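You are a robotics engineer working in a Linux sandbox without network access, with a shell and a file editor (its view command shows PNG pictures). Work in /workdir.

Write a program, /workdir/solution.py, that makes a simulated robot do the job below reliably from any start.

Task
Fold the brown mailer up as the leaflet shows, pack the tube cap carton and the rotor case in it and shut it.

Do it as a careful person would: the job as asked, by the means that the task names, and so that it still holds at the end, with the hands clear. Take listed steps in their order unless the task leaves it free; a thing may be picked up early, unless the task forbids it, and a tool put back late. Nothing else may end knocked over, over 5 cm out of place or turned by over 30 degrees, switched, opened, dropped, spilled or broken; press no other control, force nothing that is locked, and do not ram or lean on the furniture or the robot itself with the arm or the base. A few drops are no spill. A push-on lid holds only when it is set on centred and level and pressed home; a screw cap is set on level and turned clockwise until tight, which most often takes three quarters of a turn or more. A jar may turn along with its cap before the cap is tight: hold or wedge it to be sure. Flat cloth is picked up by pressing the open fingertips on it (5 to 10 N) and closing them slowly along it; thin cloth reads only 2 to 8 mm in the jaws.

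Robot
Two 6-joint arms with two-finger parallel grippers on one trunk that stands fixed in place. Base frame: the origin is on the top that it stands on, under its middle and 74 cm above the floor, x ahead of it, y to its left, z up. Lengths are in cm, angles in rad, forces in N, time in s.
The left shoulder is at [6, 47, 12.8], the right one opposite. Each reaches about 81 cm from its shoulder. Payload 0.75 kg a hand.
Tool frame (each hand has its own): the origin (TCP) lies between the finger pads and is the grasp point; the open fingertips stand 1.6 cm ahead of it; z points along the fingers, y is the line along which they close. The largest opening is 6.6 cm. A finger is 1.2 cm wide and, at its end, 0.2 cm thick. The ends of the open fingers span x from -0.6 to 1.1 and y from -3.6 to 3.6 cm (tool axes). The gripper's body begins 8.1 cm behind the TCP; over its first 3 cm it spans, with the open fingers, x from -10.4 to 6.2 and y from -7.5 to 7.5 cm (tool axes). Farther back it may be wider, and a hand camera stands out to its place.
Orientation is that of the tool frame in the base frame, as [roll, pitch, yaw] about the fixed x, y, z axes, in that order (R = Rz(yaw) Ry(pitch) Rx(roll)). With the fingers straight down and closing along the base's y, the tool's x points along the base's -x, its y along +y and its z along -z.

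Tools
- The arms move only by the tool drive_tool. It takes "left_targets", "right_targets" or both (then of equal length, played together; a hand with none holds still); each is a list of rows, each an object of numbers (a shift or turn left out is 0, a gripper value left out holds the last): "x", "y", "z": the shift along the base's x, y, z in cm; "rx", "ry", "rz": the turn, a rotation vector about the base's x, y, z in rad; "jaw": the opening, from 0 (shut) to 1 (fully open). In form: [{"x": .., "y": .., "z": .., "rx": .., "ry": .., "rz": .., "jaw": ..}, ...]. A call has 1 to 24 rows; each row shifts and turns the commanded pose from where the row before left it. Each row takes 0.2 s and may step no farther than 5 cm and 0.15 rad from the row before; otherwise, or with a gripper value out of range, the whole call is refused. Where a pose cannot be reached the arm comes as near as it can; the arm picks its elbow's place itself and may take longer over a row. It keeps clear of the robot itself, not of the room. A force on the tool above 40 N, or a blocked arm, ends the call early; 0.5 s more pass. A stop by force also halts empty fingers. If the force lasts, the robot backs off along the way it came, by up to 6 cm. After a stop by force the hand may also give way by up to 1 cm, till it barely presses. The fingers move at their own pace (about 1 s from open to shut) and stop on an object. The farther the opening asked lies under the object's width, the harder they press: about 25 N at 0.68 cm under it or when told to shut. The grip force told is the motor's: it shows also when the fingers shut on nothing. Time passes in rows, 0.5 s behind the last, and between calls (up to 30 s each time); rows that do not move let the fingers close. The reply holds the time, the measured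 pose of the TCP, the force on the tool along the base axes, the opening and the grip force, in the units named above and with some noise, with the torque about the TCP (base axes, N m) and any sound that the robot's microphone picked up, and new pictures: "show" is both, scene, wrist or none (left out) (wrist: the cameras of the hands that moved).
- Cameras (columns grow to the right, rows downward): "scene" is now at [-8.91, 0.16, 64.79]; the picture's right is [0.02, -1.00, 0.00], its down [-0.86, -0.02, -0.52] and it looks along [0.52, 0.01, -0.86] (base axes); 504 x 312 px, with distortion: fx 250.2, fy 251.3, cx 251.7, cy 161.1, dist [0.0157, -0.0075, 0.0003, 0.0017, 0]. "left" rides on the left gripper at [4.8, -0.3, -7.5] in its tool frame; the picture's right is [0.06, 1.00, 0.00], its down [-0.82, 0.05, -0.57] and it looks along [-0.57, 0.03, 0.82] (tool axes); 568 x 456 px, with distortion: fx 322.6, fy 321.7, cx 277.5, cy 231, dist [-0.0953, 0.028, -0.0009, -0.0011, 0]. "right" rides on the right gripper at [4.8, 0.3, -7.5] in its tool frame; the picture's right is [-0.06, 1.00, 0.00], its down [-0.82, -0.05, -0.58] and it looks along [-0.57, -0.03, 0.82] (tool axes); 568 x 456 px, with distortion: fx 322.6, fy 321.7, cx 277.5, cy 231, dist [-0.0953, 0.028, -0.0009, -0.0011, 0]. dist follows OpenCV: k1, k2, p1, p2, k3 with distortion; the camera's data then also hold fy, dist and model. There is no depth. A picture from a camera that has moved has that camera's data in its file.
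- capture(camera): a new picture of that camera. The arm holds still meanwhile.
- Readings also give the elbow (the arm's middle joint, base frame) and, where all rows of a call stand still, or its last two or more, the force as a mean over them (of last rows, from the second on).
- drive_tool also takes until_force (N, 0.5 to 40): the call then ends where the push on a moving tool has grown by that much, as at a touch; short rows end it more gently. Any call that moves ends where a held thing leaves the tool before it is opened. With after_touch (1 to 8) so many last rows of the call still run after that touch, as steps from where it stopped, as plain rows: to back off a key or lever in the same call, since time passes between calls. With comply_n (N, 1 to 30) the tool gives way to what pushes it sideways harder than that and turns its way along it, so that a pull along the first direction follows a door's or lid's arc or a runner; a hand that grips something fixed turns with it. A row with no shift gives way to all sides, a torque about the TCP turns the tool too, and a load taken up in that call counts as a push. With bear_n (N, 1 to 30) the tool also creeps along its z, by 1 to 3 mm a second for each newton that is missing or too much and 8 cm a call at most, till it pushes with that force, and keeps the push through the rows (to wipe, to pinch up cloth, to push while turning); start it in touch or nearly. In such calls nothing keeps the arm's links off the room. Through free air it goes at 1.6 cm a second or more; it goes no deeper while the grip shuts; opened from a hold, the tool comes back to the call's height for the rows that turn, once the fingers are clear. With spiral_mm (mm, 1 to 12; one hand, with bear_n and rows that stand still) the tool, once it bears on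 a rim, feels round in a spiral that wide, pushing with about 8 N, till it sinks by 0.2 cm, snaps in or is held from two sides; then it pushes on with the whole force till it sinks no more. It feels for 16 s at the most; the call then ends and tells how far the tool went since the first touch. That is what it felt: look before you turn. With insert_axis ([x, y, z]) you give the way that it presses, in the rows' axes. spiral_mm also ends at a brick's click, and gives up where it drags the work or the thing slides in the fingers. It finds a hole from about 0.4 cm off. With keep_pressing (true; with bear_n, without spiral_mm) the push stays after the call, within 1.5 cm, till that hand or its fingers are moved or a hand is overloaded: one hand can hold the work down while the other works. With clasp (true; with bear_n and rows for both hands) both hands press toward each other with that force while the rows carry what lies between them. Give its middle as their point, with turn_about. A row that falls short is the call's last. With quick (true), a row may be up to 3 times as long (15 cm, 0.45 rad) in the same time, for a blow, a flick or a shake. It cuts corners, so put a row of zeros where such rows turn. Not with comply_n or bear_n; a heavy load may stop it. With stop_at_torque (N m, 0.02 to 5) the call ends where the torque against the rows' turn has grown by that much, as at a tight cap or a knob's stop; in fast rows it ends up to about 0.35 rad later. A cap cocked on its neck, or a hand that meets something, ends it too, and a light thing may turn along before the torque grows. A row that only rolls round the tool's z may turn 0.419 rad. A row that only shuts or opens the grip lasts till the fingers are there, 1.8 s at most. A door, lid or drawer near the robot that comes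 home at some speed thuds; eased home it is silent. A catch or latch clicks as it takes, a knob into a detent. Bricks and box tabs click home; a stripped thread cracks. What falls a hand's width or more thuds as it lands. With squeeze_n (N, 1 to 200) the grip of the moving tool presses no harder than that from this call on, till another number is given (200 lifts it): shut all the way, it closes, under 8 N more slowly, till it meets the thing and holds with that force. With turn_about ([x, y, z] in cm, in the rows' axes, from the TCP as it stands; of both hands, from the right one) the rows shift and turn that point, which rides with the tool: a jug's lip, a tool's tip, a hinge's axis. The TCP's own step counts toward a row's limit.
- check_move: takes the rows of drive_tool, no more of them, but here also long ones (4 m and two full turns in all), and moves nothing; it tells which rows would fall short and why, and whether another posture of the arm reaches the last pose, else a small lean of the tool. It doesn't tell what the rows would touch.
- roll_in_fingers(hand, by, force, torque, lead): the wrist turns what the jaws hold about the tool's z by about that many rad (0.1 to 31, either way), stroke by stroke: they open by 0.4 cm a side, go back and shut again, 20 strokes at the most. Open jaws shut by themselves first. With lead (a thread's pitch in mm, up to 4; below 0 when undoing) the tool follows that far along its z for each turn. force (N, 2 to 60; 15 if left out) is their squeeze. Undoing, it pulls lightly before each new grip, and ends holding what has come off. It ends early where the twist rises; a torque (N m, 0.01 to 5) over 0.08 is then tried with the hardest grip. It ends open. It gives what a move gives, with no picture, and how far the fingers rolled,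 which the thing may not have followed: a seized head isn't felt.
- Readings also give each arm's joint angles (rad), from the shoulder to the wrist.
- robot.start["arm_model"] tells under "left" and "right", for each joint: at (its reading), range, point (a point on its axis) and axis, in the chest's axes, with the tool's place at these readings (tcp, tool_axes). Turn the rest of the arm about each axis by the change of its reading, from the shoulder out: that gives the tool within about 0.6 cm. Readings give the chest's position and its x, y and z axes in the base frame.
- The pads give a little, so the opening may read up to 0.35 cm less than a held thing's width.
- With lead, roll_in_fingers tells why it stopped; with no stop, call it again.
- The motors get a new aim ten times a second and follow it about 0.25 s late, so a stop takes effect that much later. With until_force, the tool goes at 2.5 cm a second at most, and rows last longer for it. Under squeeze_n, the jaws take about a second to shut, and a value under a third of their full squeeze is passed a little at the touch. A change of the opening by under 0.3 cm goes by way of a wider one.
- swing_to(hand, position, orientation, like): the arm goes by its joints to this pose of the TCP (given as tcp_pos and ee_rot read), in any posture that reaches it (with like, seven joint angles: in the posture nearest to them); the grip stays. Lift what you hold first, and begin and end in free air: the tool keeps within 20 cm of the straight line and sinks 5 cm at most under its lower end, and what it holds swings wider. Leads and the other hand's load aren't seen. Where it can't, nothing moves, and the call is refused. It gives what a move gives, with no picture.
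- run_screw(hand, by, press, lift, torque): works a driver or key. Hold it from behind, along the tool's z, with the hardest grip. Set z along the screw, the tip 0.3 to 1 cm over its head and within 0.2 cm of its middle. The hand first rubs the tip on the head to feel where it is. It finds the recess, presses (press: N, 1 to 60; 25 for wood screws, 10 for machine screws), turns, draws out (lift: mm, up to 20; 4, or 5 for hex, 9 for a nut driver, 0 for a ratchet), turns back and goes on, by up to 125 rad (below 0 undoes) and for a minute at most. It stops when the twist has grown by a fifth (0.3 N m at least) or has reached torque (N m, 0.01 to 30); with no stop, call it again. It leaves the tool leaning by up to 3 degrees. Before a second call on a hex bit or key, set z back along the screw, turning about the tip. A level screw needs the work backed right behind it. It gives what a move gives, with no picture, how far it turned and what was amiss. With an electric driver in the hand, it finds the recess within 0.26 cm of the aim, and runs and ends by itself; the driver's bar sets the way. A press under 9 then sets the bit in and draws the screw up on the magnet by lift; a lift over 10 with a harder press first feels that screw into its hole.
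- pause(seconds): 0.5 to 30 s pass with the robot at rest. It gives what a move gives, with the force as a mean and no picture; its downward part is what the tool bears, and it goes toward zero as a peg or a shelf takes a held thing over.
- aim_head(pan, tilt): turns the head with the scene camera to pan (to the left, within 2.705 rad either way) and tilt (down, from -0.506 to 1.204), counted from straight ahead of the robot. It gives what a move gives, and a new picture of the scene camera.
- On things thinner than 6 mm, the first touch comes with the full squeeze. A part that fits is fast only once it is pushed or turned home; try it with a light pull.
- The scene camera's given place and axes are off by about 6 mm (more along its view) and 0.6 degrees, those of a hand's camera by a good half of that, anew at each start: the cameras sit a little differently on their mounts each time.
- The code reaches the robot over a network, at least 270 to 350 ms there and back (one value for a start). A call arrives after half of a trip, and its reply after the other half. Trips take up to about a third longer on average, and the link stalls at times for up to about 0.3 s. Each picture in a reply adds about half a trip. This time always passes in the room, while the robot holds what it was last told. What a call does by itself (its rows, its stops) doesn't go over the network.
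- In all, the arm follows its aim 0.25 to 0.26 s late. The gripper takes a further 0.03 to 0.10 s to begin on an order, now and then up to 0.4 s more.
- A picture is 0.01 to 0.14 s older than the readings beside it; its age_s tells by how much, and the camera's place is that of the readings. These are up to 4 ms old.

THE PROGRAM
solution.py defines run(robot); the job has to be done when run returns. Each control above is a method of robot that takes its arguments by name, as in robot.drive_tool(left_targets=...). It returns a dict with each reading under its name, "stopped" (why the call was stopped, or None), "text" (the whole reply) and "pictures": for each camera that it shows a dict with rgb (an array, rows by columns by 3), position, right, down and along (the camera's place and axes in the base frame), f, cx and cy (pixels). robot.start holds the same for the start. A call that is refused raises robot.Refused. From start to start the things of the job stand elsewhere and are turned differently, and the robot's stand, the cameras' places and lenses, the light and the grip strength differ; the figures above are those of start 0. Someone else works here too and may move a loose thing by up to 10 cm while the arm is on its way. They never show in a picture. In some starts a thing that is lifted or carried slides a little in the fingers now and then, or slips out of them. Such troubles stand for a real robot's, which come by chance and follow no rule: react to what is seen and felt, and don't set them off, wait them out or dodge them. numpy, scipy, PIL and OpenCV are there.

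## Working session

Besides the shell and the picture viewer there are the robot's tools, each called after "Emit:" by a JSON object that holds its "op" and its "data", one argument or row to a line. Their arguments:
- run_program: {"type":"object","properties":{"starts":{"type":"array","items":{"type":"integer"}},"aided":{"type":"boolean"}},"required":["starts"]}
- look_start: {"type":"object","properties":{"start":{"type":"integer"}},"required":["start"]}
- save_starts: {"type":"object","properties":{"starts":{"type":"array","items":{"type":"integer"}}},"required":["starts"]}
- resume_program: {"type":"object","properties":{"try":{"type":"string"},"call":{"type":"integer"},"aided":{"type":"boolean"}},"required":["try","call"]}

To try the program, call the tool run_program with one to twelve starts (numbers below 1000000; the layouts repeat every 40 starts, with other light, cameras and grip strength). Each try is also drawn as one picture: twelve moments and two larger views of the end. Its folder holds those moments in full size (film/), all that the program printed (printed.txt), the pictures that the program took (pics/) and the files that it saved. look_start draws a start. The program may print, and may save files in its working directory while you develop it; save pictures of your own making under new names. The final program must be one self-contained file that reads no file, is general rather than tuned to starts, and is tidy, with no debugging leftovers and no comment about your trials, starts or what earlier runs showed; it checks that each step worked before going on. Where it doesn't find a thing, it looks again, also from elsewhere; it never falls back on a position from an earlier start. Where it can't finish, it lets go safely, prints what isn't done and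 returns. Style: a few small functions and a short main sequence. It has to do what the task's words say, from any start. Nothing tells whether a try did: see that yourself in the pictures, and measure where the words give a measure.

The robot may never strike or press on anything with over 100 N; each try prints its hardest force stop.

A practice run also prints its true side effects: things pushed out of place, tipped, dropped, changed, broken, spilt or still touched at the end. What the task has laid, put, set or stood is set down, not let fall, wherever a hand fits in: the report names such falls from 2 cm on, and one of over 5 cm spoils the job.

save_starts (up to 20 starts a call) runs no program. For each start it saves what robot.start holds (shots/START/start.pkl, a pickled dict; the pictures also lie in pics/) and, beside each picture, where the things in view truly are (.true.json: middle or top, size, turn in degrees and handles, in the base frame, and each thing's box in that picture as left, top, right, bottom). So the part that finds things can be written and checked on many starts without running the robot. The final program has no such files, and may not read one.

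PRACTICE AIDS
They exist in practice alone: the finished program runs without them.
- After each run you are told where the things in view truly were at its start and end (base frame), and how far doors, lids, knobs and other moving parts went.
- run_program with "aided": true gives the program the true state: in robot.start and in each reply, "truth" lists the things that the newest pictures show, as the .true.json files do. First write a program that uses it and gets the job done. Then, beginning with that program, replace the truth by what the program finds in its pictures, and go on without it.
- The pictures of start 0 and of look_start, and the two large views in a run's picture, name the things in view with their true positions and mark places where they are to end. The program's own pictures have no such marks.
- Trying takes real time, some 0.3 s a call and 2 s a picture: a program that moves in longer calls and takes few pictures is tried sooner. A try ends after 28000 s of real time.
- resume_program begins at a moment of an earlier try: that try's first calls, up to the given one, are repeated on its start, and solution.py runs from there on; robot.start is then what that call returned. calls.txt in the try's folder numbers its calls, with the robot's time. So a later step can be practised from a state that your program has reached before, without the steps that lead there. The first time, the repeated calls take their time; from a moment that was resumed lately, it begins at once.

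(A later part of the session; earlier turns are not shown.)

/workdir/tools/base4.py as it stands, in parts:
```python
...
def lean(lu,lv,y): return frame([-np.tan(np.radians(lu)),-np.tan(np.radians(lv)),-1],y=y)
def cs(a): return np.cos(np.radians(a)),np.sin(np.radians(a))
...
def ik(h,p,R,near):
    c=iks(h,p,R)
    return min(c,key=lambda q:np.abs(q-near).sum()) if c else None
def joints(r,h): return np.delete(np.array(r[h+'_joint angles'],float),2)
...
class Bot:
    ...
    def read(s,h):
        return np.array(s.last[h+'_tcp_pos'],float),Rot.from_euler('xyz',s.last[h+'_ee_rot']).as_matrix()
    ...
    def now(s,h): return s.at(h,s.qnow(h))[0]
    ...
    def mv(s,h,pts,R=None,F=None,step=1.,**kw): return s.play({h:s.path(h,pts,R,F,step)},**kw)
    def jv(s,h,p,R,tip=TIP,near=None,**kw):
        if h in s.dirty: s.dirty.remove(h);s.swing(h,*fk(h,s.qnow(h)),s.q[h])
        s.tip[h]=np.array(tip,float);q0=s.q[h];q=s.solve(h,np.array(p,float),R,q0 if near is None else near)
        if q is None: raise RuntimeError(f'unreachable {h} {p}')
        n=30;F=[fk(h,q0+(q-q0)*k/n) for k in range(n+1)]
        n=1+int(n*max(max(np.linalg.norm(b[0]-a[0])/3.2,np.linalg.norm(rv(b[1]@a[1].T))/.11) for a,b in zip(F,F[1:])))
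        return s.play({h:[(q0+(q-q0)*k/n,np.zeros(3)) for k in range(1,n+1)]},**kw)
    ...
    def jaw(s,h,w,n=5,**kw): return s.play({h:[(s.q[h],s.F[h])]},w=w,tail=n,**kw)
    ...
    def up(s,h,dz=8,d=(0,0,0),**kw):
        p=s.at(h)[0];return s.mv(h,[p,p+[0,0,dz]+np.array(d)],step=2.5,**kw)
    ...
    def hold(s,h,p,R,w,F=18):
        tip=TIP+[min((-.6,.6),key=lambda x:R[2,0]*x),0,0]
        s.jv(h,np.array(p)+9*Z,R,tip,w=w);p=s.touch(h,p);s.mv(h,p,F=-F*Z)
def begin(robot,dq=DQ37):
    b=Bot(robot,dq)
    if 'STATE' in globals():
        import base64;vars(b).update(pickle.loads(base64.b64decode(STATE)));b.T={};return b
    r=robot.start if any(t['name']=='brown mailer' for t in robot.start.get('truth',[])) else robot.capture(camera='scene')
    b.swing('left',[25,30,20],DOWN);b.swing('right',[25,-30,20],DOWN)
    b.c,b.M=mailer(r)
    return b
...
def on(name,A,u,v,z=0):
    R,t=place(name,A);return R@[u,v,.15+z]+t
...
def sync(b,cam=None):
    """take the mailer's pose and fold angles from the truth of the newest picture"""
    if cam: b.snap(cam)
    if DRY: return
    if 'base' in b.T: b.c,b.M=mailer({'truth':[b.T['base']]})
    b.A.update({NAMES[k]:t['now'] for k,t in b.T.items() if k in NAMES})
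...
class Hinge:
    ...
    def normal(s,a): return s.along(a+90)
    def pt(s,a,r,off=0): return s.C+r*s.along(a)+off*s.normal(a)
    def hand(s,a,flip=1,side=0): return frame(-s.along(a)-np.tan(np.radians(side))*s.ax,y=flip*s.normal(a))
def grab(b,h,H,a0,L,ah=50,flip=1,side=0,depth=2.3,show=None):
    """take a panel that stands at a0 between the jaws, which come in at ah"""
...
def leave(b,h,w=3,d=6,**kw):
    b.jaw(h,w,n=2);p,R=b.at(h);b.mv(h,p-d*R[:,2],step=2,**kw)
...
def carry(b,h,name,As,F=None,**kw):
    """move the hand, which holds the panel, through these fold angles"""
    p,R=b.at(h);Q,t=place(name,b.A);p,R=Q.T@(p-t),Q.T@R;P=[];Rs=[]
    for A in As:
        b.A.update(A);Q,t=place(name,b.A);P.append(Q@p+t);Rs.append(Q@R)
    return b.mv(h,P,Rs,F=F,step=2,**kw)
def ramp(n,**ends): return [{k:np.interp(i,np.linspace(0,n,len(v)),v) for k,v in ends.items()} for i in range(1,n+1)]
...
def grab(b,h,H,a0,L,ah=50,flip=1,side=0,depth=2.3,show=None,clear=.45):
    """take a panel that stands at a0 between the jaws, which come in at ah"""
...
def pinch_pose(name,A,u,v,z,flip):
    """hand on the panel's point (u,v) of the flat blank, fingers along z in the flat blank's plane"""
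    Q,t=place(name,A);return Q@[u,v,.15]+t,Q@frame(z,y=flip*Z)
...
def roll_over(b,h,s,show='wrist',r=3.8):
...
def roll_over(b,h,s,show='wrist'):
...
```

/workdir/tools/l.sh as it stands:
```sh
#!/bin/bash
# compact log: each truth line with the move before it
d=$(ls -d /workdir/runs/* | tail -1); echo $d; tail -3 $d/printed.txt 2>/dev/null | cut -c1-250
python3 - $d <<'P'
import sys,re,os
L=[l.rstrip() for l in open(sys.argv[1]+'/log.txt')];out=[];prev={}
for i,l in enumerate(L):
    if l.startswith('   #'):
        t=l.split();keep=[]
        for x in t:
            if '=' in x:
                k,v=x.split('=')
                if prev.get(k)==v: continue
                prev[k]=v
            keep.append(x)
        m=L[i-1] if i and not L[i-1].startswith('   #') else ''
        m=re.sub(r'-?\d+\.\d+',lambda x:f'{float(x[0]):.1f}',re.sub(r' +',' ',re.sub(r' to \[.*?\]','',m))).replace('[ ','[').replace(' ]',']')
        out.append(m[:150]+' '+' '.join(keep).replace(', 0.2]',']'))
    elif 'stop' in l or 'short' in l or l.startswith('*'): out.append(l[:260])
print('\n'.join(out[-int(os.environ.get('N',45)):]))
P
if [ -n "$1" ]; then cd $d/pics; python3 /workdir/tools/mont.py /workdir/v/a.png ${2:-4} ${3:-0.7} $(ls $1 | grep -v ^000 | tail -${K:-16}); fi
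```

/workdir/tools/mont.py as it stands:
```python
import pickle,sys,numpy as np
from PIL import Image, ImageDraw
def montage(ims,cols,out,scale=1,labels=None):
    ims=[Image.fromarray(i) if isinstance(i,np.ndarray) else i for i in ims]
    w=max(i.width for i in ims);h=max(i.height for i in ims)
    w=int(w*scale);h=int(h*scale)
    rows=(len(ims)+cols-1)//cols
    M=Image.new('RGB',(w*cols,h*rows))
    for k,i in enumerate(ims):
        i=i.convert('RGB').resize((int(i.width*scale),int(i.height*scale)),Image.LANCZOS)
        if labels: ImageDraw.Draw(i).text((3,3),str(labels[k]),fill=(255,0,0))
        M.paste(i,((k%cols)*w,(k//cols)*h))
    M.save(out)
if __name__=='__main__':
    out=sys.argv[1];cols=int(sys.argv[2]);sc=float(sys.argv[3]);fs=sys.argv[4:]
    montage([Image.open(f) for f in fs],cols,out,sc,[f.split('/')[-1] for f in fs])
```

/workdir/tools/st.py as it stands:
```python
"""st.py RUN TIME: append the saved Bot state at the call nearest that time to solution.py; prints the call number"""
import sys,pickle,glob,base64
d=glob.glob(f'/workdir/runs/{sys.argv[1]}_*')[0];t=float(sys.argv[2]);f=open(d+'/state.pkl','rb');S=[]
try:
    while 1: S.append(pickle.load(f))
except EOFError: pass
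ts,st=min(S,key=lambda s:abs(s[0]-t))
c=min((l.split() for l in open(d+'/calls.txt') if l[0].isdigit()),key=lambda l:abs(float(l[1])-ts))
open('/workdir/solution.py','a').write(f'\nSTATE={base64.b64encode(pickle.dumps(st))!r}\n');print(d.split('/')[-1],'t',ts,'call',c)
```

Emit:
{"op": "run_program", "data": {
  "starts": [37],
  "aided": true
}}

```text
start 37: the program ran to its end; ended at 49 s after 19 calls; force stops 0; side effects: none; picture: runs/052_start37/film.png
truly, at the start (base frame, cm): brown mailer middle [22.7, 2.4, 0.2], turned 95.0 degrees; tube cap carton middle [18.8, 30.3, 0.9], turned 23.0 degrees; brown mailer inside top [22.3, 2.3, 0.3], turned 95.0 degrees; rotor case middle [18.2, -29.6, 0.9], turned 30.0 degrees; brown mailer left wall top middle [24.0, -12.2, 0.2], turned to -0.0 degrees (shut 90.0, open 0.0); brown mailer left outer wall middle [23.7, -8.9, 0.2], turned to -0.0 degrees (shut 90.0, open 0.0); brown mailer left inner wall middle [24.3, -15.3, 0.2], turned to -0.0 degrees (shut 90.0, open 0.0); brown mailer left front ear middle [31.6, -7.1, 0.2], turned to -0.0 degrees (shut 90.0, open 0.0); brown mailer left back ear middle [15.7, -8.6, 0.2], turned to 0.0 degrees (shut 90.0, open 0.0); brown mailer front wall middle [30.7, 3.1, 0.2], turned to 0.0 degrees (shut 90.0, open 0.0); brown mailer right front ear middle [29.7, 13.3, 0.2], turned to -0.0 degrees (shut 90.0, open 0.0); brown mailer back wall middle [14.6, 1.6, 0.2], turned to -0.0 degrees (shut 90.0, open 0.0); brown mailer right outer wall middle [21.7, 13.6, 0.2], turned to -0.0 degrees (shut 90.0, open 0.0); brown mailer right wall top middle [21.4, 16.9, 0.2], turned to -0.0 degrees (shut 90.0, open 0.0); brown mailer right inner wall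 middle [21.1, 20.1, 0.2], turned to -0.0 degrees (shut 90.0, open 0.0); brown mailer left lid wing middle [7.6, -8.4, 0.2], turned to 0.0 degrees (shut 90.0, open 0.0)
truly, at the end (base frame, cm): brown mailer middle [22.6, 2.4, 0.2], turned 95.0 degrees; tube cap carton middle [18.8, 30.3, 0.9], turned 23.0 degrees; brown mailer inside top [22.2, 2.3, 0.3], turned 95.0 degrees; rotor case middle [18.2, -29.6, 0.9], turned 30.0 degrees; brown mailer left inner wall middle [24.0, -15.2, 1.2], turned to 19.8 degrees (shut 90.0, open 0.0); brown mailer left wall top middle [23.8, -12.2, 0.2], turned to 0.5 degrees (shut 90.0, open 0.0); brown mailer left outer wall middle [23.5, -8.9, 0.2], turned to -0.0 degrees (shut 90.0, open 0.0); brown mailer left front ear middle [31.3, -7.2, 0.2], turned to 0.0 degrees (shut 90.0, open 0.0); brown mailer right inner wall middle [21.1, 19.9, 1.1], turned to 19.2 degrees (shut 90.0, open 0.0); brown mailer right wall top middle [21.3, 16.9, 0.2], turned to 0.4 degrees (shut 90.0, open 0.0); brown mailer right outer wall middle [21.6, 13.6, 0.2], turned to 0.0 degrees (shut 90.0, open 0.0); brown mailer left back ear middle [15.5, -8.5, 0.2], turned to 0.0 degrees (shut 90.0, open 0.0); brown mailer right front ear middle [29.6, 13.2, 0.2], turned to 0.0 degrees (shut 90.0, open 0.0); brown mailer right back ear middle [13.8, 11.9, 0.2], turned to 0.0 degrees (shut 90.0, open 0.0); brown mailer front wall middle [30.6, 3.0, 0.2], turned to 0.1 degrees (shut 90.0, open 0.0); brown mailer back wall middle [14.5, 1.7, 0.2], turned to -0.0 degrees (shut 90.0, open 0.0)
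truly, parts that move: brown mailer left wall top turns from 90 (shut) to 0 (open) degrees: -0 at the start, -0 to 7.4 on the way, 0.5 at the end; brown mailer left outer wall turns from 90 (shut) to 0 (open) degrees: -0 at the start, -0.2 to -0 on the way, -0 at the end; brown mailer left inner wall turns from 90 (shut) to 0 (open) degrees: -0 at the start, -0 to 47.2 on the way, 19.8 at the end; brown mailer left front ear turns from 90 (shut) to 0 (open) degrees: -0 at the start, -0 to -0 on the way, 0 at the end; brown mailer left back ear turns from 90 (shut) to 0 (open) degrees: 0 at the start, 0 to 0 on the way, 0 at the end; brown mailer front wall turns from 90 (shut) to 0 (open) degrees: 0 at the start, 0 to 0.1 on the way, 0.1 at the end; brown mailer right front ear turns from 90 (shut) to 0 (open) degrees: -0 at the start, -0 to -0 on the way, 0 at the end; brown mailer back wall turns from 90 (shut) to 0 (open) degrees: -0 at the start, -0.1 to -0 on the way, -0 at the end
```

```bash
cd /workdir; K=12 tools/l.sh '*.png' 5 0.6
```

```text
/workdir/runs/052_start37
10 l err [-0.0 0.1 0.] push [0.6 -1.1 -16.6] F 12 w 6.6 #1 [22.7, 2.5] y95 t0
17 l err [-0.1 0.2 0.0] push [-0.2 -1.1 -17.3] F 12 w 6.1 #2 [22.6, 2.7] y96 t0
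20 l err [-0.0 -0.1 0.0] push [0.2 1.9 -15.6] F 23 w 6.0 #3 [22.6, 2.7] y96 t0 innerL=15 topL=8
23 l err [0.0 -0.2 -0.1] push [0.3 1.5 -12.6] F 30 w 5.8 #4 [22.6, 2.6] y95 t0 innerL=46 topL=4
26 l err [-0.0 0. -0.1] push [-0.4 1.4 -1.6] F 6 w 6.3 #5 [22.6, 2.5] y95 t0 innerL=19
33 r err [-0.1 -0.2 0.0] push [-0. 0.8 -18.6] F 13 w 6.6 #6 [22.6, 2.4] y95 t0
40 r err [-0.2 -0.2 0.0] push [-0.4 0.7 -18.5] F 11 w 6.1 #7 [22.6, 2.2] y94 t0
43 r err [-0.0 0.0 0.0] push [0.3 -0.9 -15.8] F 23 w 6.0 #8 [22.6, 2.2] y94 t0 innerR=16 topR=7
46 r err [0.0 0.2 -0.0] push [0.1 -1.3 -12.4] F 32 w 5.8 #9 [22.6, 2.2] y94 t0 innerR=47 topR=3
48 r to [  2.03 -14.79   7.17] err [ 0.05  0.85 -4.55] push [0. 0. 0.] F 5 w 6.34 right hand out of reach, approached as far as the arm can: row 6 (row 6: the arm would meet the other arm; short by 0.5 cm and 0.0 rad)
48 r err [0.1 0.8 -4.5] push [0. 0. 0.] F 5 w 6.3 right hand out of reach, approached as far as the arm can: row 6 (row 6: the arm would meet the othe #10 [22.6, 2.4] y95 t0 innerR=20
 #11 [22.6, 2.4] y95 t0
```

```bash
cd /workdir; for r in 012 013 014; do echo == $r; sed -n '/^def run/,$p' runs/${r}*/solution.py | cut -c1-200 | head -16; grep TRUTH runs/${r}*/log.txt | cut -c1-150 | head -12; done; echo; grep -E "#" runs/037*/log.txt | sed -E 's/ (back|front|bear.|fear.|lid|flap|innerR|wing.)=[-0-9]+//g' | cut -c1-100
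```

```text
== 012
def run(robot):
    b=Bot(robot,DQ37)
    c,M=mailer(robot.start); b.c,b.M=c,M
    W=lambda p:c+M@np.array(p,float)
    b.swing('left',[25,30,20],DOWN);b.swing('right',[25,-30,20],DOWN)
    Rl=M@frame([0,-0.3,-1],y=[1,0,0]); tipc=[0,0,1.6]
    b.jgo('left',W([2.5,2,8]),Rl,tipc,jaw=0.5)
    for z in (1,0.7,0.5,0.3): b.go('left',(W([2.5,2,z]),Rl),tip=tipc,step=1)
    press(b,'left',[0,0,-18])
    a=np.radians(40)
    Rr=M@frame([0,np.cos(a),-np.sin(a)],y=[0,np.sin(a),np.cos(a)])
    tip=np.array([0.0,-3.5,1.6])
    b.jgo('right',W([2.5,-24,7]),Rr,tip)
    b.go('right',(W([2.5,-24,1]),Rr),tip=tip,step=1)
    for i,z in enumerate((0.5,0.3,0.15,0.0,-0.1)):
        b.go('right',(W([2.5,-23.5+0.5*i,z]),Rr),tip=tip,step=.3)
  TRUTH#1 base [22.7, 2.4, 0.2] yaw 95.0 tilt 0  
  TRUTH#2 base [22.7, 2.4, 0.2] yaw 95.0 tilt 0  
  TRUTH#3 base [22.7, 2.4, 0.2] yaw 95.0 tilt 0  
  TRUTH#4 base [22.7, 2.5, 0.2] yaw 95.0 tilt 0  
  TRUTH#5 base [22.7, 2.5, 0.2] yaw 96.0 tilt 0  
  TRUTH#6 base [22.7, 2.5, 0.2] yaw 96.0 tilt 0  low=1
  TRUTH#7 base [22.7, 2.5, 0.2] yaw 96.0 tilt 0  liw=2 low=1 lwt=2
  TRUTH#8 base [22.7, 2.5, 0.2] yaw 96.0 tilt 0  liw=5 low=1 lwt=5
  TRUTH#9 base [22.9, 2.9, 0.2] yaw 97.0 tilt 0  liw=4 lwt=2
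== 013
def run(robot):
    b=Bot(robot,DQ37)
    c,M=mailer(robot.start); b.c,b.M=c,M
    W=lambda p:c+M@np.array(p,float)
    b.swing('left',[25,30,20],DOWN);b.swing('right',[25,-30,20],DOWN)
    Rl=M@frame([0,0,-1],y=[1,0,0]); tipc=[0,0,1.6]
    b.jgo('left',W([0,5,8]),Rl,tipc,jaw=1)
    for z in (1,0.5,0.3): b.go('left',(W([0,5,z]),Rl),tip=tipc,step=1)
    press(b,'left',[0,0,-18])
    a=np.radians(45)
    Rr=M@frame([0,np.cos(a),-np.sin(a)],y=[0,np.sin(a),np.cos(a)])
    tip=np.array([0.0,-3.5,1.6])
    b.jgo('right',W([2.5,-23,7]),Rr,tip)
    b.go('right',(W([2.5,-22.5,1]),Rr),(W([2.5,-22,0.2]),Rr),(W([2.5,-21.5,-0.05]),Rr),tip=tip,step=.5)
    b.go('right',(W([2.5,-19.8,0]),Rr),tip=tip,step=.3,show='wrist')
    arc=lambda a,r,v0=-14.55:W([2.5,v0-r*np.cos(np.radians(a)),r*np.sin(np.radians(a))])
  TRUTH#1 base [22.8, 2.5, 0.2] yaw 96.0 tilt 0  
  TRUTH#2 base [22.8, 2.6, 0.2] yaw 96.0 tilt 0  liw=4 low=1 lwt=4
  TRUTH#3 base [22.8, 2.6, 0.2] yaw 96.0 tilt 0  liw=12 lwt=11
  TRUTH#4 base [22.8, 2.6, 0.2] yaw 97.0 tilt 0  liw=27 lwt=12
  TRUTH#5 base [22.8, 2.6, 0.2] yaw 97.0 tilt 0  liw=8 lwt=-1
  TRUTH#6 base [22.8, 2.6, 0.2] yaw 97.0 tilt 0  liw=8 lwt=-1
  TRUTH#7 base [22.8, 2.6, 0.2] yaw 97.0 tilt 0  liw=8 lwt=-1
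  TRUTH#8 base [22.8, 2.6, 0.2] yaw 97.0 tilt 0  liw=8 lwt=-1
== 014
def run(robot):
    b=Bot(robot,DQ37)
    b.swing('left',[25,15,20],DOWN);b.swing('right',[25,-25,20],DOWN)
    a=np.radians(32)
    Rr=frame([0,np.cos(a),-np.sin(a)],y=[-1,0,0])
    b.jgo('right',[25,-9,24],Rr)
    for yaw,j in ((0,1),(0,0),(-90,0),(-90,1)):
        b.jgo('left',[25,14,18],rot([0,0,1],yaw)@DOWN,jaw=j,tail=6)
        b.snap('right')
  TRUTH#1 base [22.7, 2.4, 0.2] yaw 95.0 tilt 0  

   #1 [24.6, 1.8, 0.2] y87 t0  innerL=20
   #2 [24.6, 1.8, 0.2] y87 t0  innerL=20
   #3 [24.6, 1.8, 0.2] y87 t0  innerL=41 topL=8
   #4 [24.7, 1.7, 0.2] y86 t0  innerL=26 outerL=46 topL=4
   #5 [24.6, 1.7, 0.2] y87 t0  innerL=24 outerL=92 topL=4
   #6 [24.6, 1.7, 0.2] y87 t0  innerL=21 outerL=45
   #7 [24.6, 1.7, 0.2] y87 t0  innerL=30 outerL=90 topL=6
   #8 [24.6, 1.7, 0.2] y87 t0  innerL=66 outerL=96 topL=19
   #9 [24.6, 1.7, 0.2] y87 t0  innerL=104 outerL=87 topL=17
   #10 [24.6, 1.7, 0.2] y87 t0  innerL=126 outerL=90 topL=18
   #11 [24.6, 1.7, 0.2] y87 t0  innerL=124 outerL=90 topL=33
   #12 [24.6, 1.7, 0.2] y87 t0  innerL=123 outerL=90 topL=37
   #13 [24.6, 1.7, 0.2] y87 t0  innerL=118 outerL=90 topL=30
   #14 [24.5, 1.7, 0.2] y87 t0  innerL=71 outerL=52 topL=18
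   #15 [24.5, 1.7, 0.2] y87 t0  innerL=71 outerL=52 topL=18
```

```bash
cd /workdir
cat >> tools/base4.py <<'E'
def ear(b,h,name,ln,flip,peak=148,show='wrist',a0=0,cycles=3):
    s=1 if name[-1]=='L' else -1;sg=1 if name[0]=='f' else -1
    p,R=pinch_pose(name,{**b.A,name:a0},sg*8.2,10.8*s,[-sg*cs(ln)[0],-s*cs(ln)[1],0],flip)
    b.jv(h,p-5*R[:,2]+3*Z+s*3*V*(a0==0),R,w=3.2);b.mv(h,[p-4*R[:,2],p],step=1.5);b.jaw(h,0);b.A[name]=a0
    carry(b,h,name,ramp(18,**{name:(a0,peak)}),show=show)
    for i in range(cycles-1): carry(b,h,name,ramp(18,**{name:(peak,80,peak)}),show=show)
    carry(b,h,name,ramp(8,**{name:(peak,88)}))
    leave(b,h,w=2.5,d=5,show=show);b.up(h,6,d=[0,6*s,0])
def ridge(b,h,s,F=12,ln=30,w=6):
    R=lean(0,ln*s,s*U);b.hold(h,[0,7.9*s,6.2],R,w,F)
def side_up(b,h,s,show='wrist',u=2):
    k='L' if s>0 else 'R';O=Hinge([0,8.33*s,.15],s*V)
    def fold(n,F,**e):
        As=ramp(n,**{a+k:v for a,v in e.items()});carry(b,h,'inner'+k,As,F=[F*O.normal(A['outer'+k]) for A in As],show=show)
    a0=b.A['inner'+k];b.A.update({'inner'+k:50,'top'+k:0,'outer'+k:0})
    grab(b,h,Hinge([u,14.92*s,.15],s*V),a0,5.58,50,flip=-s,side=15*s)
    fold(8,2,outer=(0,45),inner=(50,30));fold(8,2,outer=(45,90),inner=(30,25),top=(0,4));fold(8,0,outer=(90,46),inner=(25,20),top=(4,0))
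    leave(b,h,w=3,d=4,show=show)
def break_top(b,h,s,show='wrist',u=1,over=.45,top=105,low=12):
    k='L' if s>0 else 'R';O=Hinge([u,8.33*s,.15],s*V);o=b.A['outer'+k]
    def fold(n,F,**e):
        As=ramp(n,**{a+k:v for a,v in e.items()});carry(b,h,'inner'+k,As,F=[F*O.normal(A['outer'+k]) for A in As],show=show)
    R=O.hand(o,-s);r=5.9+.69-over
    b.mv(h,O.pt(o,13,1.1),R,w=4.6,step=2);b.mv(h,O.pt(o,r,1.1),show=show)
    b.mv(h,[O.pt(o,r,.6),O.pt(o,r)],w=[4.6,2.5,0],step=.2,tail=4,show=show);b.A.update({'inner'+k:0,'top'+k:0})
    fold(6,-1,outer=(o,(o+low)/2),top=(0,top/2));fold(6,-2,outer=((o+low)/2,low),top=(top/2,top))
    fold(8,0,outer=(low,45),top=(top,.58*(top-14)))
    leave(b,h,w=4.6,d=7,show=show)
E
cat tools/base4.py - > solution.py <<'E'
def run(robot):
    b=begin(robot);h='right';s=-1
    sync(b,'scene');b.A.update(front=83,back=86,lid=-25,fearR=60,bearR=60,innerR=20)
    ridge(b,'left',1)
    ear(b,h,'bearR',33,-1,146,a0=60);ear(b,h,'fearR',12,1,150,a0=60)
    side_up(b,h,s);sync(b)
    break_top(b,h,s)
E
python3 tools/st.py 051 522; sed -n '/^def run/,$p' runs/036*/solution.py | cut -c1-200; cat tools/dry.py | head -60
```

```text
051_start37 t 521.4 call ['209', '521.4', 's', 'drive_tool']
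def run(robot):
    b=begin(robot);sync(b,'scene')
    if DRY: b.A.update(front=70,back=79,lid=-28,flap=-20,wingL=8,innerL=21,innerR=21);b.c=np.array([21.3,1,0]);b.M=rot(Z,-6)
    press(b,'right',(0,-11.5),0,-30,-U)
    shift(b,[4.5,0,0],['right'],show='scene');sync(b)
    ear(b,'left','bearL',33,1,143);ear(b,'left','fearL',12,-1)
    b.up('right',10,d=[0,-6,0]);b.jv('right',[3,-28,18],DOWN,show='scene');sync(b)
    press(b,'left',(0,12.5),0,30,U)
    ear(b,'right','bearR',33,-1,143);ear(b,'right','fearR',12,1)
    b.up('left',10,d=[0,6,0]);b.jv('left',[3,28,18],DOWN,show='scene')
"""kinematic dry run of solution.py: python3 tools/dry.py [snap.pkl]; reports reach + clearances (uses b.A fold angles)"""
import sys,pickle,numpy as np,os
from scipy.spatial.transform import Rotation as Rot
from scipy.spatial import cKDTree
src=open('/workdir/solution.py').read();os.makedirs('/tmp/dry',exist_ok=True)
start=pickle.load(open(sys.argv[1] if len(sys.argv)>1 else '/workdir/shots/37/start.pkl','rb'));start=start[0] if isinstance(start,tuple) else start
if 'truth' not in start:
    import json;start['truth']=json.load(open('/workdir/shots/37/pics/000_scene.true.json'))['things']
os.chdir('/tmp/dry');G={};exec(src,G)
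class Stub:
    class Refused(Exception): pass
    def __init__(s): s.start=start;s.pose={};s.q={};s.w={'left':6.6,'right':6.6};s.t=0
    def reply(s):
        r=dict(start);r.update(t=s.t,stopped=None,text='',pictures={})
        for h,(p,R) in s.pose.items():
            r[h+'_contact_force']=[0,0,0];r[h+'_tcp_pos']=p;r[h+'_ee_rot']=Rot.from_matrix(R).as_euler('xyz');r[h+'_joint angles']=np.insert(s.q[h],2,0);r[h+'_grip_width']=max(s.w[h],.25) if s.w[h]>0 else (5.5 if s.sq<100 else .25)
        return r
    sq=200
    def swing_to(s,hand,position,orientation,like):
        s.pose[hand]=(np.array(position),Rot.from_euler('xyz',orientation).as_matrix());s.q[hand]=G['ik'](hand,*s.pose[hand],np.delete(like,2));return s.reply()
    def drive_tool(s,left_targets=None,right_targets=None,squeeze_n=None,**kw):
        s.sq=squeeze_n or s.sq
        for h,rows in (('left',left_targets),('right',right_targets)):
            for r in rows or []:
                p,R=s.pose[h];s.pose[h]=(p+[r['x'],r['y'],r['z']],Rot.from_rotvec([r['rx'],r['ry'],r['rz']]).as_matrix()@R)
                q=G['ik'](h,*s.pose[h],s.q[h]);s.q[h]=s.q[h] if q is None else q
                if 'jaw' in r: s.w[h]=r['jaw']*6.6
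        s.t+=.2*len(left_targets or right_targets)+.8;return s.reply()
    def capture(s,camera): return s.reply()
    def pause(s,seconds): return s.reply()
Bot=G['Bot'];play=Bot.play;out=[]
def pts(b,h,q,w):
    p,R=G['fk'](h,q);return [((x@R.T+p)-b.c)@b.M for x in G['hand_points'](w)]
def play2(b,paths,**kw):
    w0=dict(b.w);q0=dict(b.q);A0=dict(getattr(b,'Aprev',b.A));r=play(b,paths,**kw);A1=b.A;b.Aprev=dict(A1)
    for h,P in paths.items():
        m={};o=G['OTHER'][h];ot=cKDTree(np.vstack(pts(b,o,b.q[o],b.w[o])))
        for i,(q,F) in enumerate(P):
            k=(i+1)/len(P);A={n:A0.get(n,0)+(A1.get(n,0)-A0.get(n,0))*k for n in A1}
            f,body=pts(b,h,q,w0[h]+(b.w[h]-w0[h])*k);W=np.vstack([f,body])@b.M.T+b.c
            c={'table':body[:,2].min(),'hand':ot.query(np.vstack([f,body]))[0].min()-.5,'post':np.hypot(W[:,0],W[:,1]).min()-4.5,'q5x10':abs(q[4])*3,'lim':10*min((q-G['LIMITS'][:,0]).min(),(G['LIMITS'][:,1]-q).min())}
            for n in G['PANELS']:
                if G['on'](n,A,*G['PANELS'][n][3].mean(0))[2]>.5:
                    c['B:'+n]=G['panel_dist'](n,A,body).min();c['f:'+n]=G['panel_dist'](n,A,f).min()+.7
            for n,x in c.items(): m[n]=min(m.get(n,99),x)
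        bad={n:round(float(x-(.7 if n[:2]=='f:' else 0)),1) for n,x in m.items() if x<1}
        f=sys._getframe(1)
        while f.f_back and f.f_code.co_name in ('mv','jv','jaw','up','touch','turn','play2'): f=f.f_back
        if bad or '-v' in sys.argv: print(f'{b.last["t"]:.0f} {f.f_code.co_name}:{f.f_lineno} {h[0]}',b.at(h)[0].round(1),str(bad).replace("'",''))
    return r
Bot.play=play2
stub=Stub()
if "STATE" in G:
    import base64;S=pickle.loads(base64.b64decode(G["STATE"]));stub.pose=dict(S["cmd"]);stub.q=dict(S["q"]);stub.w=dict(S["w"]);stub.start=stub.reply()
try: G["run"](stub)
except Exception as e:
    import traceback;print(' < '.join(f'{f.name}:{f.lineno}' for f in traceback.extract_tb(e.__traceback__)[::-1]),repr(e)[:300])
```

```bash
cd /workdir; python3 tools/dry.py shots/37/start.pkl | cut -c1-200
```

```text
8 hold:173 l [0.  7.9 6.2] {f:outerL: 0.2, f:topL: -0.0, f:innerL: 0.2}
9 hold:173 l [-0.2  8.1  5.9] {f:bearL: 0.3, f:outerL: 0.0, f:topL: -0.1, f:innerL: -0.1}
20 ear:439 r [-3.  -9.4  3.4] {f:bearR: -0.1}
25 carry:295 r [-3.8 -5.7  3.3] {hand: -0.0, B:lid: -0.0, f:bearR: -0.1}
34 carry:295 r [-3.8 -5.7  3.3] {hand: -0.3, B:lid: -0.0, f:bearR: -0.1}
43 carry:295 r [-3.8 -5.7  3.3] {hand: -0.3, B:lid: -0.0, f:bearR: -0.1}
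47 carry:295 r [-2.6 -8.1  3.4] {hand: -0.3, B:lid: 0.5, f:bearR: -0.1}
63 ear:439 r [ 3.1 -9.4  3.5] {f:fearR: -0.1}
68 carry:295 r [ 4.1 -5.6  3.3] {f:front: -0.1, f:fearR: -0.1}
77 carry:295 r [ 4.1 -5.6  3.3] {f:front: -0.1, f:fearR: -0.1}
86 carry:295 r [ 4.1 -5.6  3.3] {f:front: -0.1, f:fearR: -0.1}
90 carry:295 r [ 2.8 -8.1  3.5] {f:front: 0.1, f:fearR: -0.1}
100 grab:308 r [  2.  -18.6   1.2] {f:innerR: -0.1}
104 grab:311 r [  2.  -17.3   3. ] {f:innerR: -0.1}
107 carry:295 r [  2.  -14.    8.4] {f:innerR: -0.1}
path:108 < mv:112 < carry:295 < fold:449 < side_up:452 < run:469 < <module>:55 RuntimeError('unreachable right [ 2.   -6.48 10.  ] [1.08 0.79 0.79 0.08 2.03 1.2 ] None')
```

```bash
cd /workdir; sed -i 's/def side_up(b,h,s,show=.wrist.,u=2):/def side_up(b,h,s,show="wrist",u=2,side=0):/; s/flip=-s,side=15\*s)$/flip=-s,side=side*s)/; s/fold(8,2,outer=(45,90),inner=(30,25),top=(0,4));fold(8,0,outer=(90,46),inner=(25,20),top=(4,0))/fold(8,2,outer=(45,90),inner=(30,20),top=(0,0));fold(8,0,outer=(90,46),inner=(20,20))/' tools/base4.py; tail -22 tools/base4.py | grep -n -E "side|fold\(8,2"
cat tools/base4.py - > solution.py <<'E'
def poke(b,h,name,peak=130):
    sg=1 if name[0]=='f' else -1;R=lean(0,-12,U)
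    P=lambda a:on(name,{**b.A,name:a},sg*8.3,-11.6,-.45)
    b.jv(h,P(35)+6*Z,R,w=0);b.mv(h,P(35),step=2)
    for i in range(3): b.mv(h,[P(a) for a in np.r_[np.linspace(60,peak,8),np.linspace(peak,60,5)]],show='wrist')
    b.up(h,6)
def run(robot):
    b=begin(robot);h='right';s=-1
    sync(b,'scene');b.A.update(front=83,back=86,lid=-25,fearR=60,bearR=60,innerR=20)
    ridge(b,'left',1,ln=35)
    poke(b,h,'bearR',145);poke(b,h,'fearR',145)
    side_up(b,h,s);sync(b)
    break_top(b,h,s)
E
python3 tools/st.py 051 522;python3 tools/dry.py shots/37/start.pkl | cut -c1-200
```

```text
5:def side_up(b,h,s,show="wrist",u=2,side=0):
10:    grab(b,h,Hinge([u,14.92*s,.15],s*V),a0,5.58,50,flip=-s,side=side*s)
11:    fold(8,2,outer=(0,45),inner=(50,30));fold(8,2,outer=(45,90),inner=(30,20),top=(0,0));fold(8,0,outer=(90,46),inner=(20,20))
051_start37 t 521.4 call ['209', '521.4', 's', 'drive_tool']
8 hold:173 l [0.  7.9 6.2] {f:outerL: 0.2, f:topL: -0.0, f:innerL: 0.2}
9 hold:173 l [-0.2  8.1  5.8] {f:bearL: 0.2, f:outerL: 0.0, f:topL: -0.1, f:innerL: -0.1}
15 poke:467 r [ -3.7 -11.2   3.4] {B:wingR: 0.2}
19 poke:468 r [ -2.5 -10.2   3.5] {B:lid: -0.1, B:flap: -0.1, f:bearR: -0.1, B:wingR: -0.1}
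24 poke:468 r [ -2.5 -10.2   3.5] {B:lid: -0.1, B:flap: -0.1, f:bearR: -0.1, B:wingR: -0.1}
28 poke:468 r [ -2.5 -10.2   3.5] {B:lid: -0.1, B:flap: -0.1, f:bearR: -0.1, B:wingR: -0.1}
30 poke:469 r [ -2.5 -10.2   9.5] {f:bearR: -0.1, B:wingR: 0.1}
38 poke:468 r [  2.7 -10.2   3.6] {f:fearR: -0.1}
42 poke:468 r [  2.7 -10.2   3.6] {f:fearR: -0.1}
47 poke:468 r [  2.7 -10.2   3.6] {f:fearR: -0.1}
49 poke:469 r [  2.7 -10.2   9.6] {f:fearR: -0.1}
54 grab:308 r [  2.  -21.    4.2] {q5x10: 0.1}
56 grab:308 r [  2.  -18.5   1.1] {f:innerR: -0.1}
60 grab:311 r [  2.  -17.2   2.9] {f:innerR: -0.1}
path:108 < mv:112 < carry:295 < fold:449 < side_up:452 < run:475 < <module>:55 RuntimeError('unreachable right [  2.   -17.02   3.63] [ 0.73  0.03  2.43 -1.85 -0.49  2.81] [ 0.76  0.    2.39  1.06  0.
```

```bash
cd /workdir; python3 - <<'E'
s=open('tools/base4.py').read()
s=s.replace("return min(c,key=lambda q:np.abs(q-near).sum()) if c else None","return min(c,key=lambda q:np.abs(q-near).sum()+20*(q[4]*near[4]<0)*(abs(near[4])>.3)) if c else None")
open('tools/base4.py','w').write(s)
t=open('solution.py').read();t=t[t.index('def poke'):]
t=t.replace("R=lean(0,-12,U)","R=lean(15,-12,U)")
open('solution.py','w').write(s+t)
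E
python3 tools/dry.py shots/37/start.pkl | cut -c1-200
```

```text
8 hold:173 l [0.  7.9 6.2] {f:outerL: 0.2, f:topL: -0.0, f:innerL: 0.2}
9 hold:173 l [-0.2  8.1  5.8] {f:bearL: 0.2, f:outerL: 0.0, f:topL: -0.1, f:innerL: -0.1}
20 poke:468 r [ -2.5 -10.2   3.5] {f:bearR: -0.1}
24 poke:468 r [ -2.5 -10.2   3.5] {f:bearR: -0.1}
29 poke:468 r [ -2.5 -10.2   3.5] {f:bearR: -0.1}
30 poke:469 r [ -2.5 -10.2   9.5] {f:bearR: -0.1}
38 poke:468 r [  2.7 -10.2   3.6] {f:fearR: -0.1}
43 poke:468 r [  2.7 -10.2   3.6] {f:fearR: -0.1}
47 poke:468 r [  2.7 -10.2   3.6] {f:fearR: -0.1}
49 poke:469 r [  2.7 -10.2   9.6] {f:fearR: -0.1}
56 grab:308 r [  2.  -18.5   1.1] {f:innerR: -0.1}
60 grab:311 r [  2.  -17.2   2.9] {f:innerR: -0.1}
62 carry:295 r [  2.  -13.9   8.2] {f:innerR: -0.1}
65 carry:295 r [ 2.  -7.1 10.1] {f:innerR: -0.1}
68 carry:295 r [  2.  -14.3   8.1] {f:innerR: -0.1}
78 break_top:460 r [  1.  -12.6   4.6] {f:outerR: 0.1, f:topR: -0.1, f:innerR: -0.1}
81 carry:295 r [  1.  -13.5   3.2] {f:outerR: 0.1, f:topR: -0.1, f:innerR: -0.1}
85 carry:295 r [  1.  -14.    1.6] {f:fearR: -0.1, f:outerR: 0.0, f:topR: -0.1, f:innerR: -0.2}
87 carry:295 r [  1.  -12.5   4.6] {f:outerR: 0.1, f:topR: -0.1, f:innerR: -0.1}
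89 leave:275 r [  1.  -12.5   4.6] {f:fearR: -0.0}
```

Emit:
{"op": "resume_program", "data": {
  "try": "051_start37",
  "call": 209,
  "aided": true
}}

```text
start 37: the program ran to its end; ended at 616 s after 34 calls; force stops 0; side effects: mailer right side is still touched; mailer right roll is still touched; picture: runs/053_start37/film.png
truly, at the start (base frame, cm): brown mailer middle [22.7, 2.4, 0.2], turned 95.0 degrees; tube cap carton middle [18.8, 30.3, 0.9], turned 23.0 degrees; brown mailer inside top [22.3, 2.3, 0.3], turned 95.0 degrees; rotor case middle [18.2, -29.6, 0.9], turned 30.0 degrees; brown mailer left wall top middle [24.0, -12.2, 0.2], turned to -0.0 degrees (shut 90.0, open 0.0); brown mailer left outer wall middle [23.7, -8.9, 0.2], turned to -0.0 degrees (shut 90.0, open 0.0); brown mailer left inner wall middle [24.3, -15.3, 0.2], turned to -0.0 degrees (shut 90.0, open 0.0); brown mailer left front ear middle [31.6, -7.1, 0.2], turned to -0.0 degrees (shut 90.0, open 0.0); brown mailer left back ear middle [15.7, -8.6, 0.2], turned to 0.0 degrees (shut 90.0, open 0.0); brown mailer front wall middle [30.7, 3.1, 0.2], turned to 0.0 degrees (shut 90.0, open 0.0); brown mailer right front ear middle [29.7, 13.3, 0.2], turned to -0.0 degrees (shut 90.0, open 0.0); brown mailer back wall middle [14.6, 1.6, 0.2], turned to -0.0 degrees (shut 90.0, open 0.0); brown mailer right outer wall middle [21.7, 13.6, 0.2], turned to -0.0 degrees (shut 90.0, open 0.0); brown mailer right wall top middle [21.4, 16.9, 0.2], turned to -0.0 degrees (shut 90.0, open 0.0); brown mailer right inner wall middle [21.1, 20.1, 0.2], turned to -0.0 degrees (shut 90.0, open 0.0); brown mailer left lid wing middle [7.6, -8.4, 0.2], turned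 to 0.0 degrees (shut 90.0, open 0.0)
truly, at the end (base frame, cm): brown mailer middle [24.2, 2.8, 0.2], turned 93.0 degrees; tube cap carton middle [18.8, 30.3, 0.9], turned 23.0 degrees; brown mailer inside top [23.8, 2.8, 0.3], turned 93.0 degrees; rotor case middle [18.2, -29.6, 0.9], turned 30.0 degrees; brown mailer right wall top middle [23.9, 10.8, 6.1], turned to 89.1 degrees (shut 90.0, open 0.0); brown mailer right outer wall middle [23.8, 11.1, 3.1], turned to 89.7 degrees (shut 90.0, open 0.0); brown mailer right inner wall middle [23.9, 10.4, 3.2], turned to 90.2 degrees (shut 90.0, open 0.0); brown mailer left inner wall middle [24.8, -9.6, 7.6], turned to 16.9 degrees (shut 90.0, open 0.0); brown mailer right lid wing middle [15.9, 11.7, 10.5], turned to 7.8 degrees (shut 90.0, open 0.0); brown mailer left wall top middle [24.9, -10.0, 4.4], turned to 40.2 degrees (shut 90.0, open 0.0); brown mailer left lid wing middle [16.6, -6.9, 10.4], turned to 1.0 degrees (shut 90.0, open 0.0); brown mailer left front ear middle [27.9, -5.3, 3.2], turned to 84.0 degrees (shut 90.0, open 0.0); brown mailer left outer wall middle [24.8, -7.7, 2.1], turned to 41.6 degrees (shut 90.0, open 0.0); brown mailer left back ear middle [21.5, -5.7, 3.1], turned to 80.0 degrees (shut 90.0, open 0.0); brown mailer back wall middle [18.9, 2.5, 3.1], turned to 85.3 degrees (shut 90.0, open 0.0); brown mailer front wall middle [29.7, 3.1, 3.1], turned to 83.6 degrees (shut 90.0, open 0.0)
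truly, parts that move: brown mailer left wall top turns from 90 (shut) to 0 (open) degrees: -0 at the start, -2.9 to 77.5 on the way, 40.2 at the end; brown mailer left outer wall turns from 90 (shut) to 0 (open) degrees: -0 at the start, -0.3 to 90.4 on the way, 41.6 at the end; brown mailer left inner wall turns from 90 (shut) to 0 (open) degrees: -0 at the start, -0 to 39 on the way, 16.9 at the end; brown mailer left front ear turns from 90 (shut) to 0 (open) degrees: -0 at the start, -0 to 89.9 on the way, 84 at the end; brown mailer left back ear turns from 90 (shut) to 0 (open) degrees: 0 at the start, 0 to 89.9 on the way, 80 at the end; brown mailer front wall turns from 90 (shut) to 0 (open) degrees: 0 at the start, 0 to 90.3 on the way, 83.6 at the end; brown mailer right front ear turns from 90 (shut) to 0 (open) degrees: -0 at the start, -0 to 90.5 on the way, 89.4 at the end; brown mailer back wall turns from 90 (shut) to 0 (open) degrees: -0 at the start, -0 to 91.4 on the way, 85.3 at the end
```

```bash
cd /workdir; K=12 tools/l.sh '*right.png' 4 0.6
```

```text
/workdir/runs/053_start37
 #39 [24.2, 2.6] y91 t0 front=83 bearR=60 fearR=60 innerR=20 lid=-25 innerL=90 wingL=8 outerL=90 topL=90
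542 r err [-0.0 -0.1 -0.1] push [-0.2 -0.5 -0.4] F 7 w 0.0 #40 [24.0, 2.7, 0.5] y90 t3 back=86 front=84 bearR=77 topL=89
546 r err [-0.1 -0.0 -0.1] push [-0.2 -1.2 0.6] F 8 w 0.0 #41 [24.0, 2.7, 0.5] y90 t3 bearR=78 fearR=61
551 r err [-0.1 0.0 -0.1] push [-0.1 -1.4 2.1] F 7 w 0.0 #42 [24.0, 2.7, 0.5] y90 t3 bearR=79
561 r err [-0.1 -0.0 -0.1] push [0.2 -0.6 1.] F 8 w 0.0 #43 [24.2, 2.8] y92 t0 fearR=81
565 r err [-0.1 -0. -0.0] push [-0.3 -0.9 -0.4] F 8 w 0.0 #44 [24.2, 2.8] y92 t0 fearR=83
570 r err [-0.1 0.1 -0.1] push [0.5 -0.8 2.3] F 8 w 0.0 #45 [24.2, 2.8] y92 t0 fearR=84
* depth 2.03448625713759
585 r err [-0. 0.2 0.1] push [-0.2 0.7 1.1] F 7 w 0.3 #46 [24.2, 2.8] y93 t1 back=85 bearR=81 innerR=27 outerR=44 topR=5 fearL=90
588 r err [-0.2 0.2 -0.1] push [-0.3 -1.4 -2.6] F 12 w 0.3 #47 [24.3, 2.8] y93 t0 bearR=90 fearR=90 innerR=19 outerR=90
591 r err [-0.0 0.1 -0.1] push [-0. -1. 3.4] F 6 w 0.3 #48 [24.2, 2.8] y93 t0 bearR=81 fearR=84 innerR=21 outerR=45 fearL=89
594 r err [-0.0 0.0 0.0] push [-0.4 -0.6 2.7] F 4 w 3.0 #49 [24.2, 2.8] y93 t0 outerR=44
599 r err [-0.2 0.0 -0.1] push [-3.3 -9.6 0.1] F 5 w 4.6 #50 [24.2, 2.8] y93 t0 bearL=89
602 r err [-0.0 0.0 -0.1] push [0.2 -1.1 1.9] F 2 w 0.3 #51 [24.2, 2.8] y93 t0 innerR=8 topR=-3
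606 r err [-0.0 -0.1 -0.0] push [0.8 0.2 -1.6] F 9 w 0.3 #52 [24.2, 2.8] y93 t0 bearR=79 innerR=18 outerR=30 topR=39
609 r err [0.1 -0.2 0.3] push [0.1 0.1 -3.9] F 17 w 0.3 #53 [24.2, 2.8] y93 t0 innerR=32 outerR=16 topR=78
612 r err [0.1 -0.1 -0.1] push [-0.9 -0.9 0.1] F 7 w 0.2 #54 [24.2, 2.8] y93 t0 bearR=81 innerR=10 outerR=46 topR=47
616 r err [-0.1 0.1 -0.1] push [-0.1 -1.3 0.2] F 4 w 4.5 #55 [24.2, 2.8] y93 t0 bearR=80 innerR=17 outerR=42 topR=40
```

```bash
cd /workdir
cat tools/base4.py - > solution.py <<'E'
def run(robot):
    b=begin(robot);h='right';s=-1
    W=[(44,40,17,4,28,2),(80,62,24,4,28,1),(88,66,26,4,28,0),(91,80,30,4,25,0),(91,85,55,4,20,0),(91,85,72,4.2,10,0),(91,80,92,4.6,0,0)]
    roll_over(b,h,s,W)
    b.mv(h,[0,8*s,1.5],lean(0,0,V),w=[b.w[h],0],F=-3*Z,tail=3,show='wrist')
    p=b.now(h)
    for ln in (-8,-16):
        b.mv(h,p,lean(0,ln*s,V),F=-8*Z,tail=1,show='wrist')
    b.mv(h,[0,8*s,1.5],lean(0,0,V),w=[1.5,3],tail=3,show='wrist')
    b.mv(h,[0,8*s,9],w=3,show='wrist')
E
python3 tools/st.py 053 616;python3 tools/dry.py shots/37/start.pkl | cut -c1-200
```

```text
053_start37 t 616.0 call ['243', '616.0', 's', 'drive_tool']
7 roll_over:435 r [-0.  -7.6  6.1] {f:innerR: -0.0}
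9 roll_over:435 r [-0.  -6.3  5.2] {f:outerR: 0.0, f:innerR: -0.0}
11 roll_over:435 r [-0.  -6.1  3.8] {f:fearR: 0.1, f:bearR: 0.0, f:outerR: -0.0, f:innerR: -0.0}
13 roll_over:435 r [-0.  -6.7  2.4] {f:fearR: -0.0, f:bearR: -0.1, f:outerR: -0.0, f:innerR: -0.0}
16 roll_over:435 r [-0.  -7.1  2. ] {f:fearR: -0.1, f:bearR: -0.1, f:outerR: -0.0, f:innerR: -0.0}
18 roll_over:435 r [-0.  -7.6  1.6] {f:fearR: 0.1, f:bearR: 0.0, f:outerR: -0.0, f:topR: 0.1, f:innerR: -0.0}
19 run:468 r [-0.  -8.   1.5] {f:outerR: -0.1, f:topR: -0.1, f:innerR: -0.0}
21 run:471 r [ 0.2 -7.8  2.6] {f:outerR: -0.1, f:topR: -0.1, f:innerR: -0.1}
22 run:471 r [ 0.2 -7.8  2.6] {f:outerR: -0.1, f:topR: 0.1, f:innerR: -0.1}
24 run:472 r [-0.  -8.   1.5] {f:fearR: 0.1, f:bearR: 0.0, f:outerR: -0.1, f:topR: -0.0, f:innerR: -0.1}
27 run:473 r [ 0. -8.  9.] {f:fearR: 0.2, f:bearR: 0.1}
```

Emit:
{"op": "resume_program", "data": {
  "try": "053_start37",
  "call": 243,
  "aided": true
}}

```text
start 37: the program ran to its end; ended at 649 s after 13 calls; force stops 0; side effects: mailer right side is still touched; mailer right roll is still touched; picture: runs/054_start37/film.png
truly, at the start (base frame, cm): brown mailer middle [22.7, 2.4, 0.2], turned 95.0 degrees; tube cap carton middle [18.8, 30.3, 0.9], turned 23.0 degrees; brown mailer inside top [22.3, 2.3, 0.3], turned 95.0 degrees; rotor case middle [18.2, -29.6, 0.9], turned 30.0 degrees; brown mailer left wall top middle [24.0, -12.2, 0.2], turned to -0.0 degrees (shut 90.0, open 0.0); brown mailer left outer wall middle [23.7, -8.9, 0.2], turned to -0.0 degrees (shut 90.0, open 0.0); brown mailer left inner wall middle [24.3, -15.3, 0.2], turned to -0.0 degrees (shut 90.0, open 0.0); brown mailer left front ear middle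 [31.6, -7.1, 0.2], turned to -0.0 degrees (shut 90.0, open 0.0); brown mailer left back ear middle [15.7, -8.6, 0.2], turned to 0.0 degrees (shut 90.0, open 0.0); brown mailer front wall middle [30.7, 3.1, 0.2], turned to 0.0 degrees (shut 90.0, open 0.0); brown mailer right front ear middle [29.7, 13.3, 0.2], turned to -0.0 degrees (shut 90.0, open 0.0); brown mailer back wall middle [14.6, 1.6, 0.2], turned to -0.0 degrees (shut 90.0, open 0.0); brown mailer right outer wall middle [21.7, 13.6, 0.2], turned to -0.0 degrees (shut 90.0, open 0.0); brown mailer right wall top middle [21.4, 16.9, 0.2], turned to -0.0 degrees (shut 90.0, open 0.0); brown mailer right inner wall middle [21.1, 20.1, 0.2], turned to -0.0 degrees (shut 90.0, open 0.0); brown mailer left lid wing middle [7.6, -8.4, 0.2], turned to 0.0 degrees (shut 90.0, open 0.0)
truly, at the end (base frame, cm): brown mailer middle [24.5, 3.0, 0.2], turned 94.0 degrees; tube cap carton middle [18.8, 30.3, 0.9], turned 23.0 degrees; brown mailer inside top [24.1, 3.0, 0.3], turned 94.0 degrees; rotor case middle [18.2, -29.6, 0.9], turned 30.0 degrees; brown mailer right wall top middle [24.0, 10.9, 6.1], turned to 88.9 degrees (shut 90.0, open 0.0); brown mailer left wall top middle [25.0, -5.0, 6.1], turned to 87.0 degrees (shut 90.0, open 0.0); brown mailer right outer wall middle [24.0, 11.3, 3.1], turned to 90.4 degrees (shut 90.0, open 0.0); brown mailer right inner wall middle [24.0, 10.6, 3.2], turned to 90.3 degrees (shut 90.0, open 0.0); brown mailer right front ear middle [27.2, 11.2, 3.2], turned to 90.0 degrees (shut 90.0, open 0.0); brown mailer left inner wall middle [25.0, -4.6, 3.2], turned to 92.3 degrees (shut 90.0, open 0.0); brown mailer left outer wall middle [25.1, -5.4, 3.1], turned to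 89.5 degrees (shut 90.0, open 0.0); brown mailer left lid wing middle [17.0, -6.9, 10.4], turned to 1.0 degrees (shut 90.0, open 0.0); brown mailer left back ear middle [21.9, -5.2, 3.1], turned to 89.4 degrees (shut 90.0, open 0.0); brown mailer right lid wing middle [16.0, 11.8, 10.5], turned to 7.8 degrees (shut 90.0, open 0.0); brown mailer left front ear middle [28.2, -4.8, 3.2], turned to 89.4 degrees (shut 90.0, open 0.0); brown mailer lid middle [16.4, 2.5, 10.4], turned to -25.3 degrees (shut 90.0, open 0.0)
truly, parts that move: brown mailer left wall top turns from 90 (shut) to 0 (open) degrees: -0 at the start, -2.9 to 91 on the way, 87 at the end; brown mailer left outer wall turns from 90 (shut) to 0 (open) degrees: -0 at the start, -0.3 to 90.5 on the way, 89.5 at the end; brown mailer left inner wall turns from 90 (shut) to 0 (open) degrees: -0 at the start, -0 to 110.8 on the way, 92.3 at the end; brown mailer left front ear turns from 90 (shut) to 0 (open) degrees: -0 at the start, -0 to 90.1 on the way, 89.4 at the end; brown mailer left back ear turns from 90 (shut) to 0 (open) degrees: 0 at the start, 0 to 90 on the way, 89.4 at the end; brown mailer front wall turns from 90 (shut) to 0 (open) degrees: 0 at the start, 0 to 83.8 on the way, 83.8 at the end; brown mailer right front ear turns from 90 (shut) to 0 (open) degrees: -0 at the start, -0 to 91 on the way, 90 at the end; brown mailer back wall turns from 90 (shut) to 0 (open) degrees: -0 at the start, -0 to 85.8 on the way, 85.2 at the end
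```

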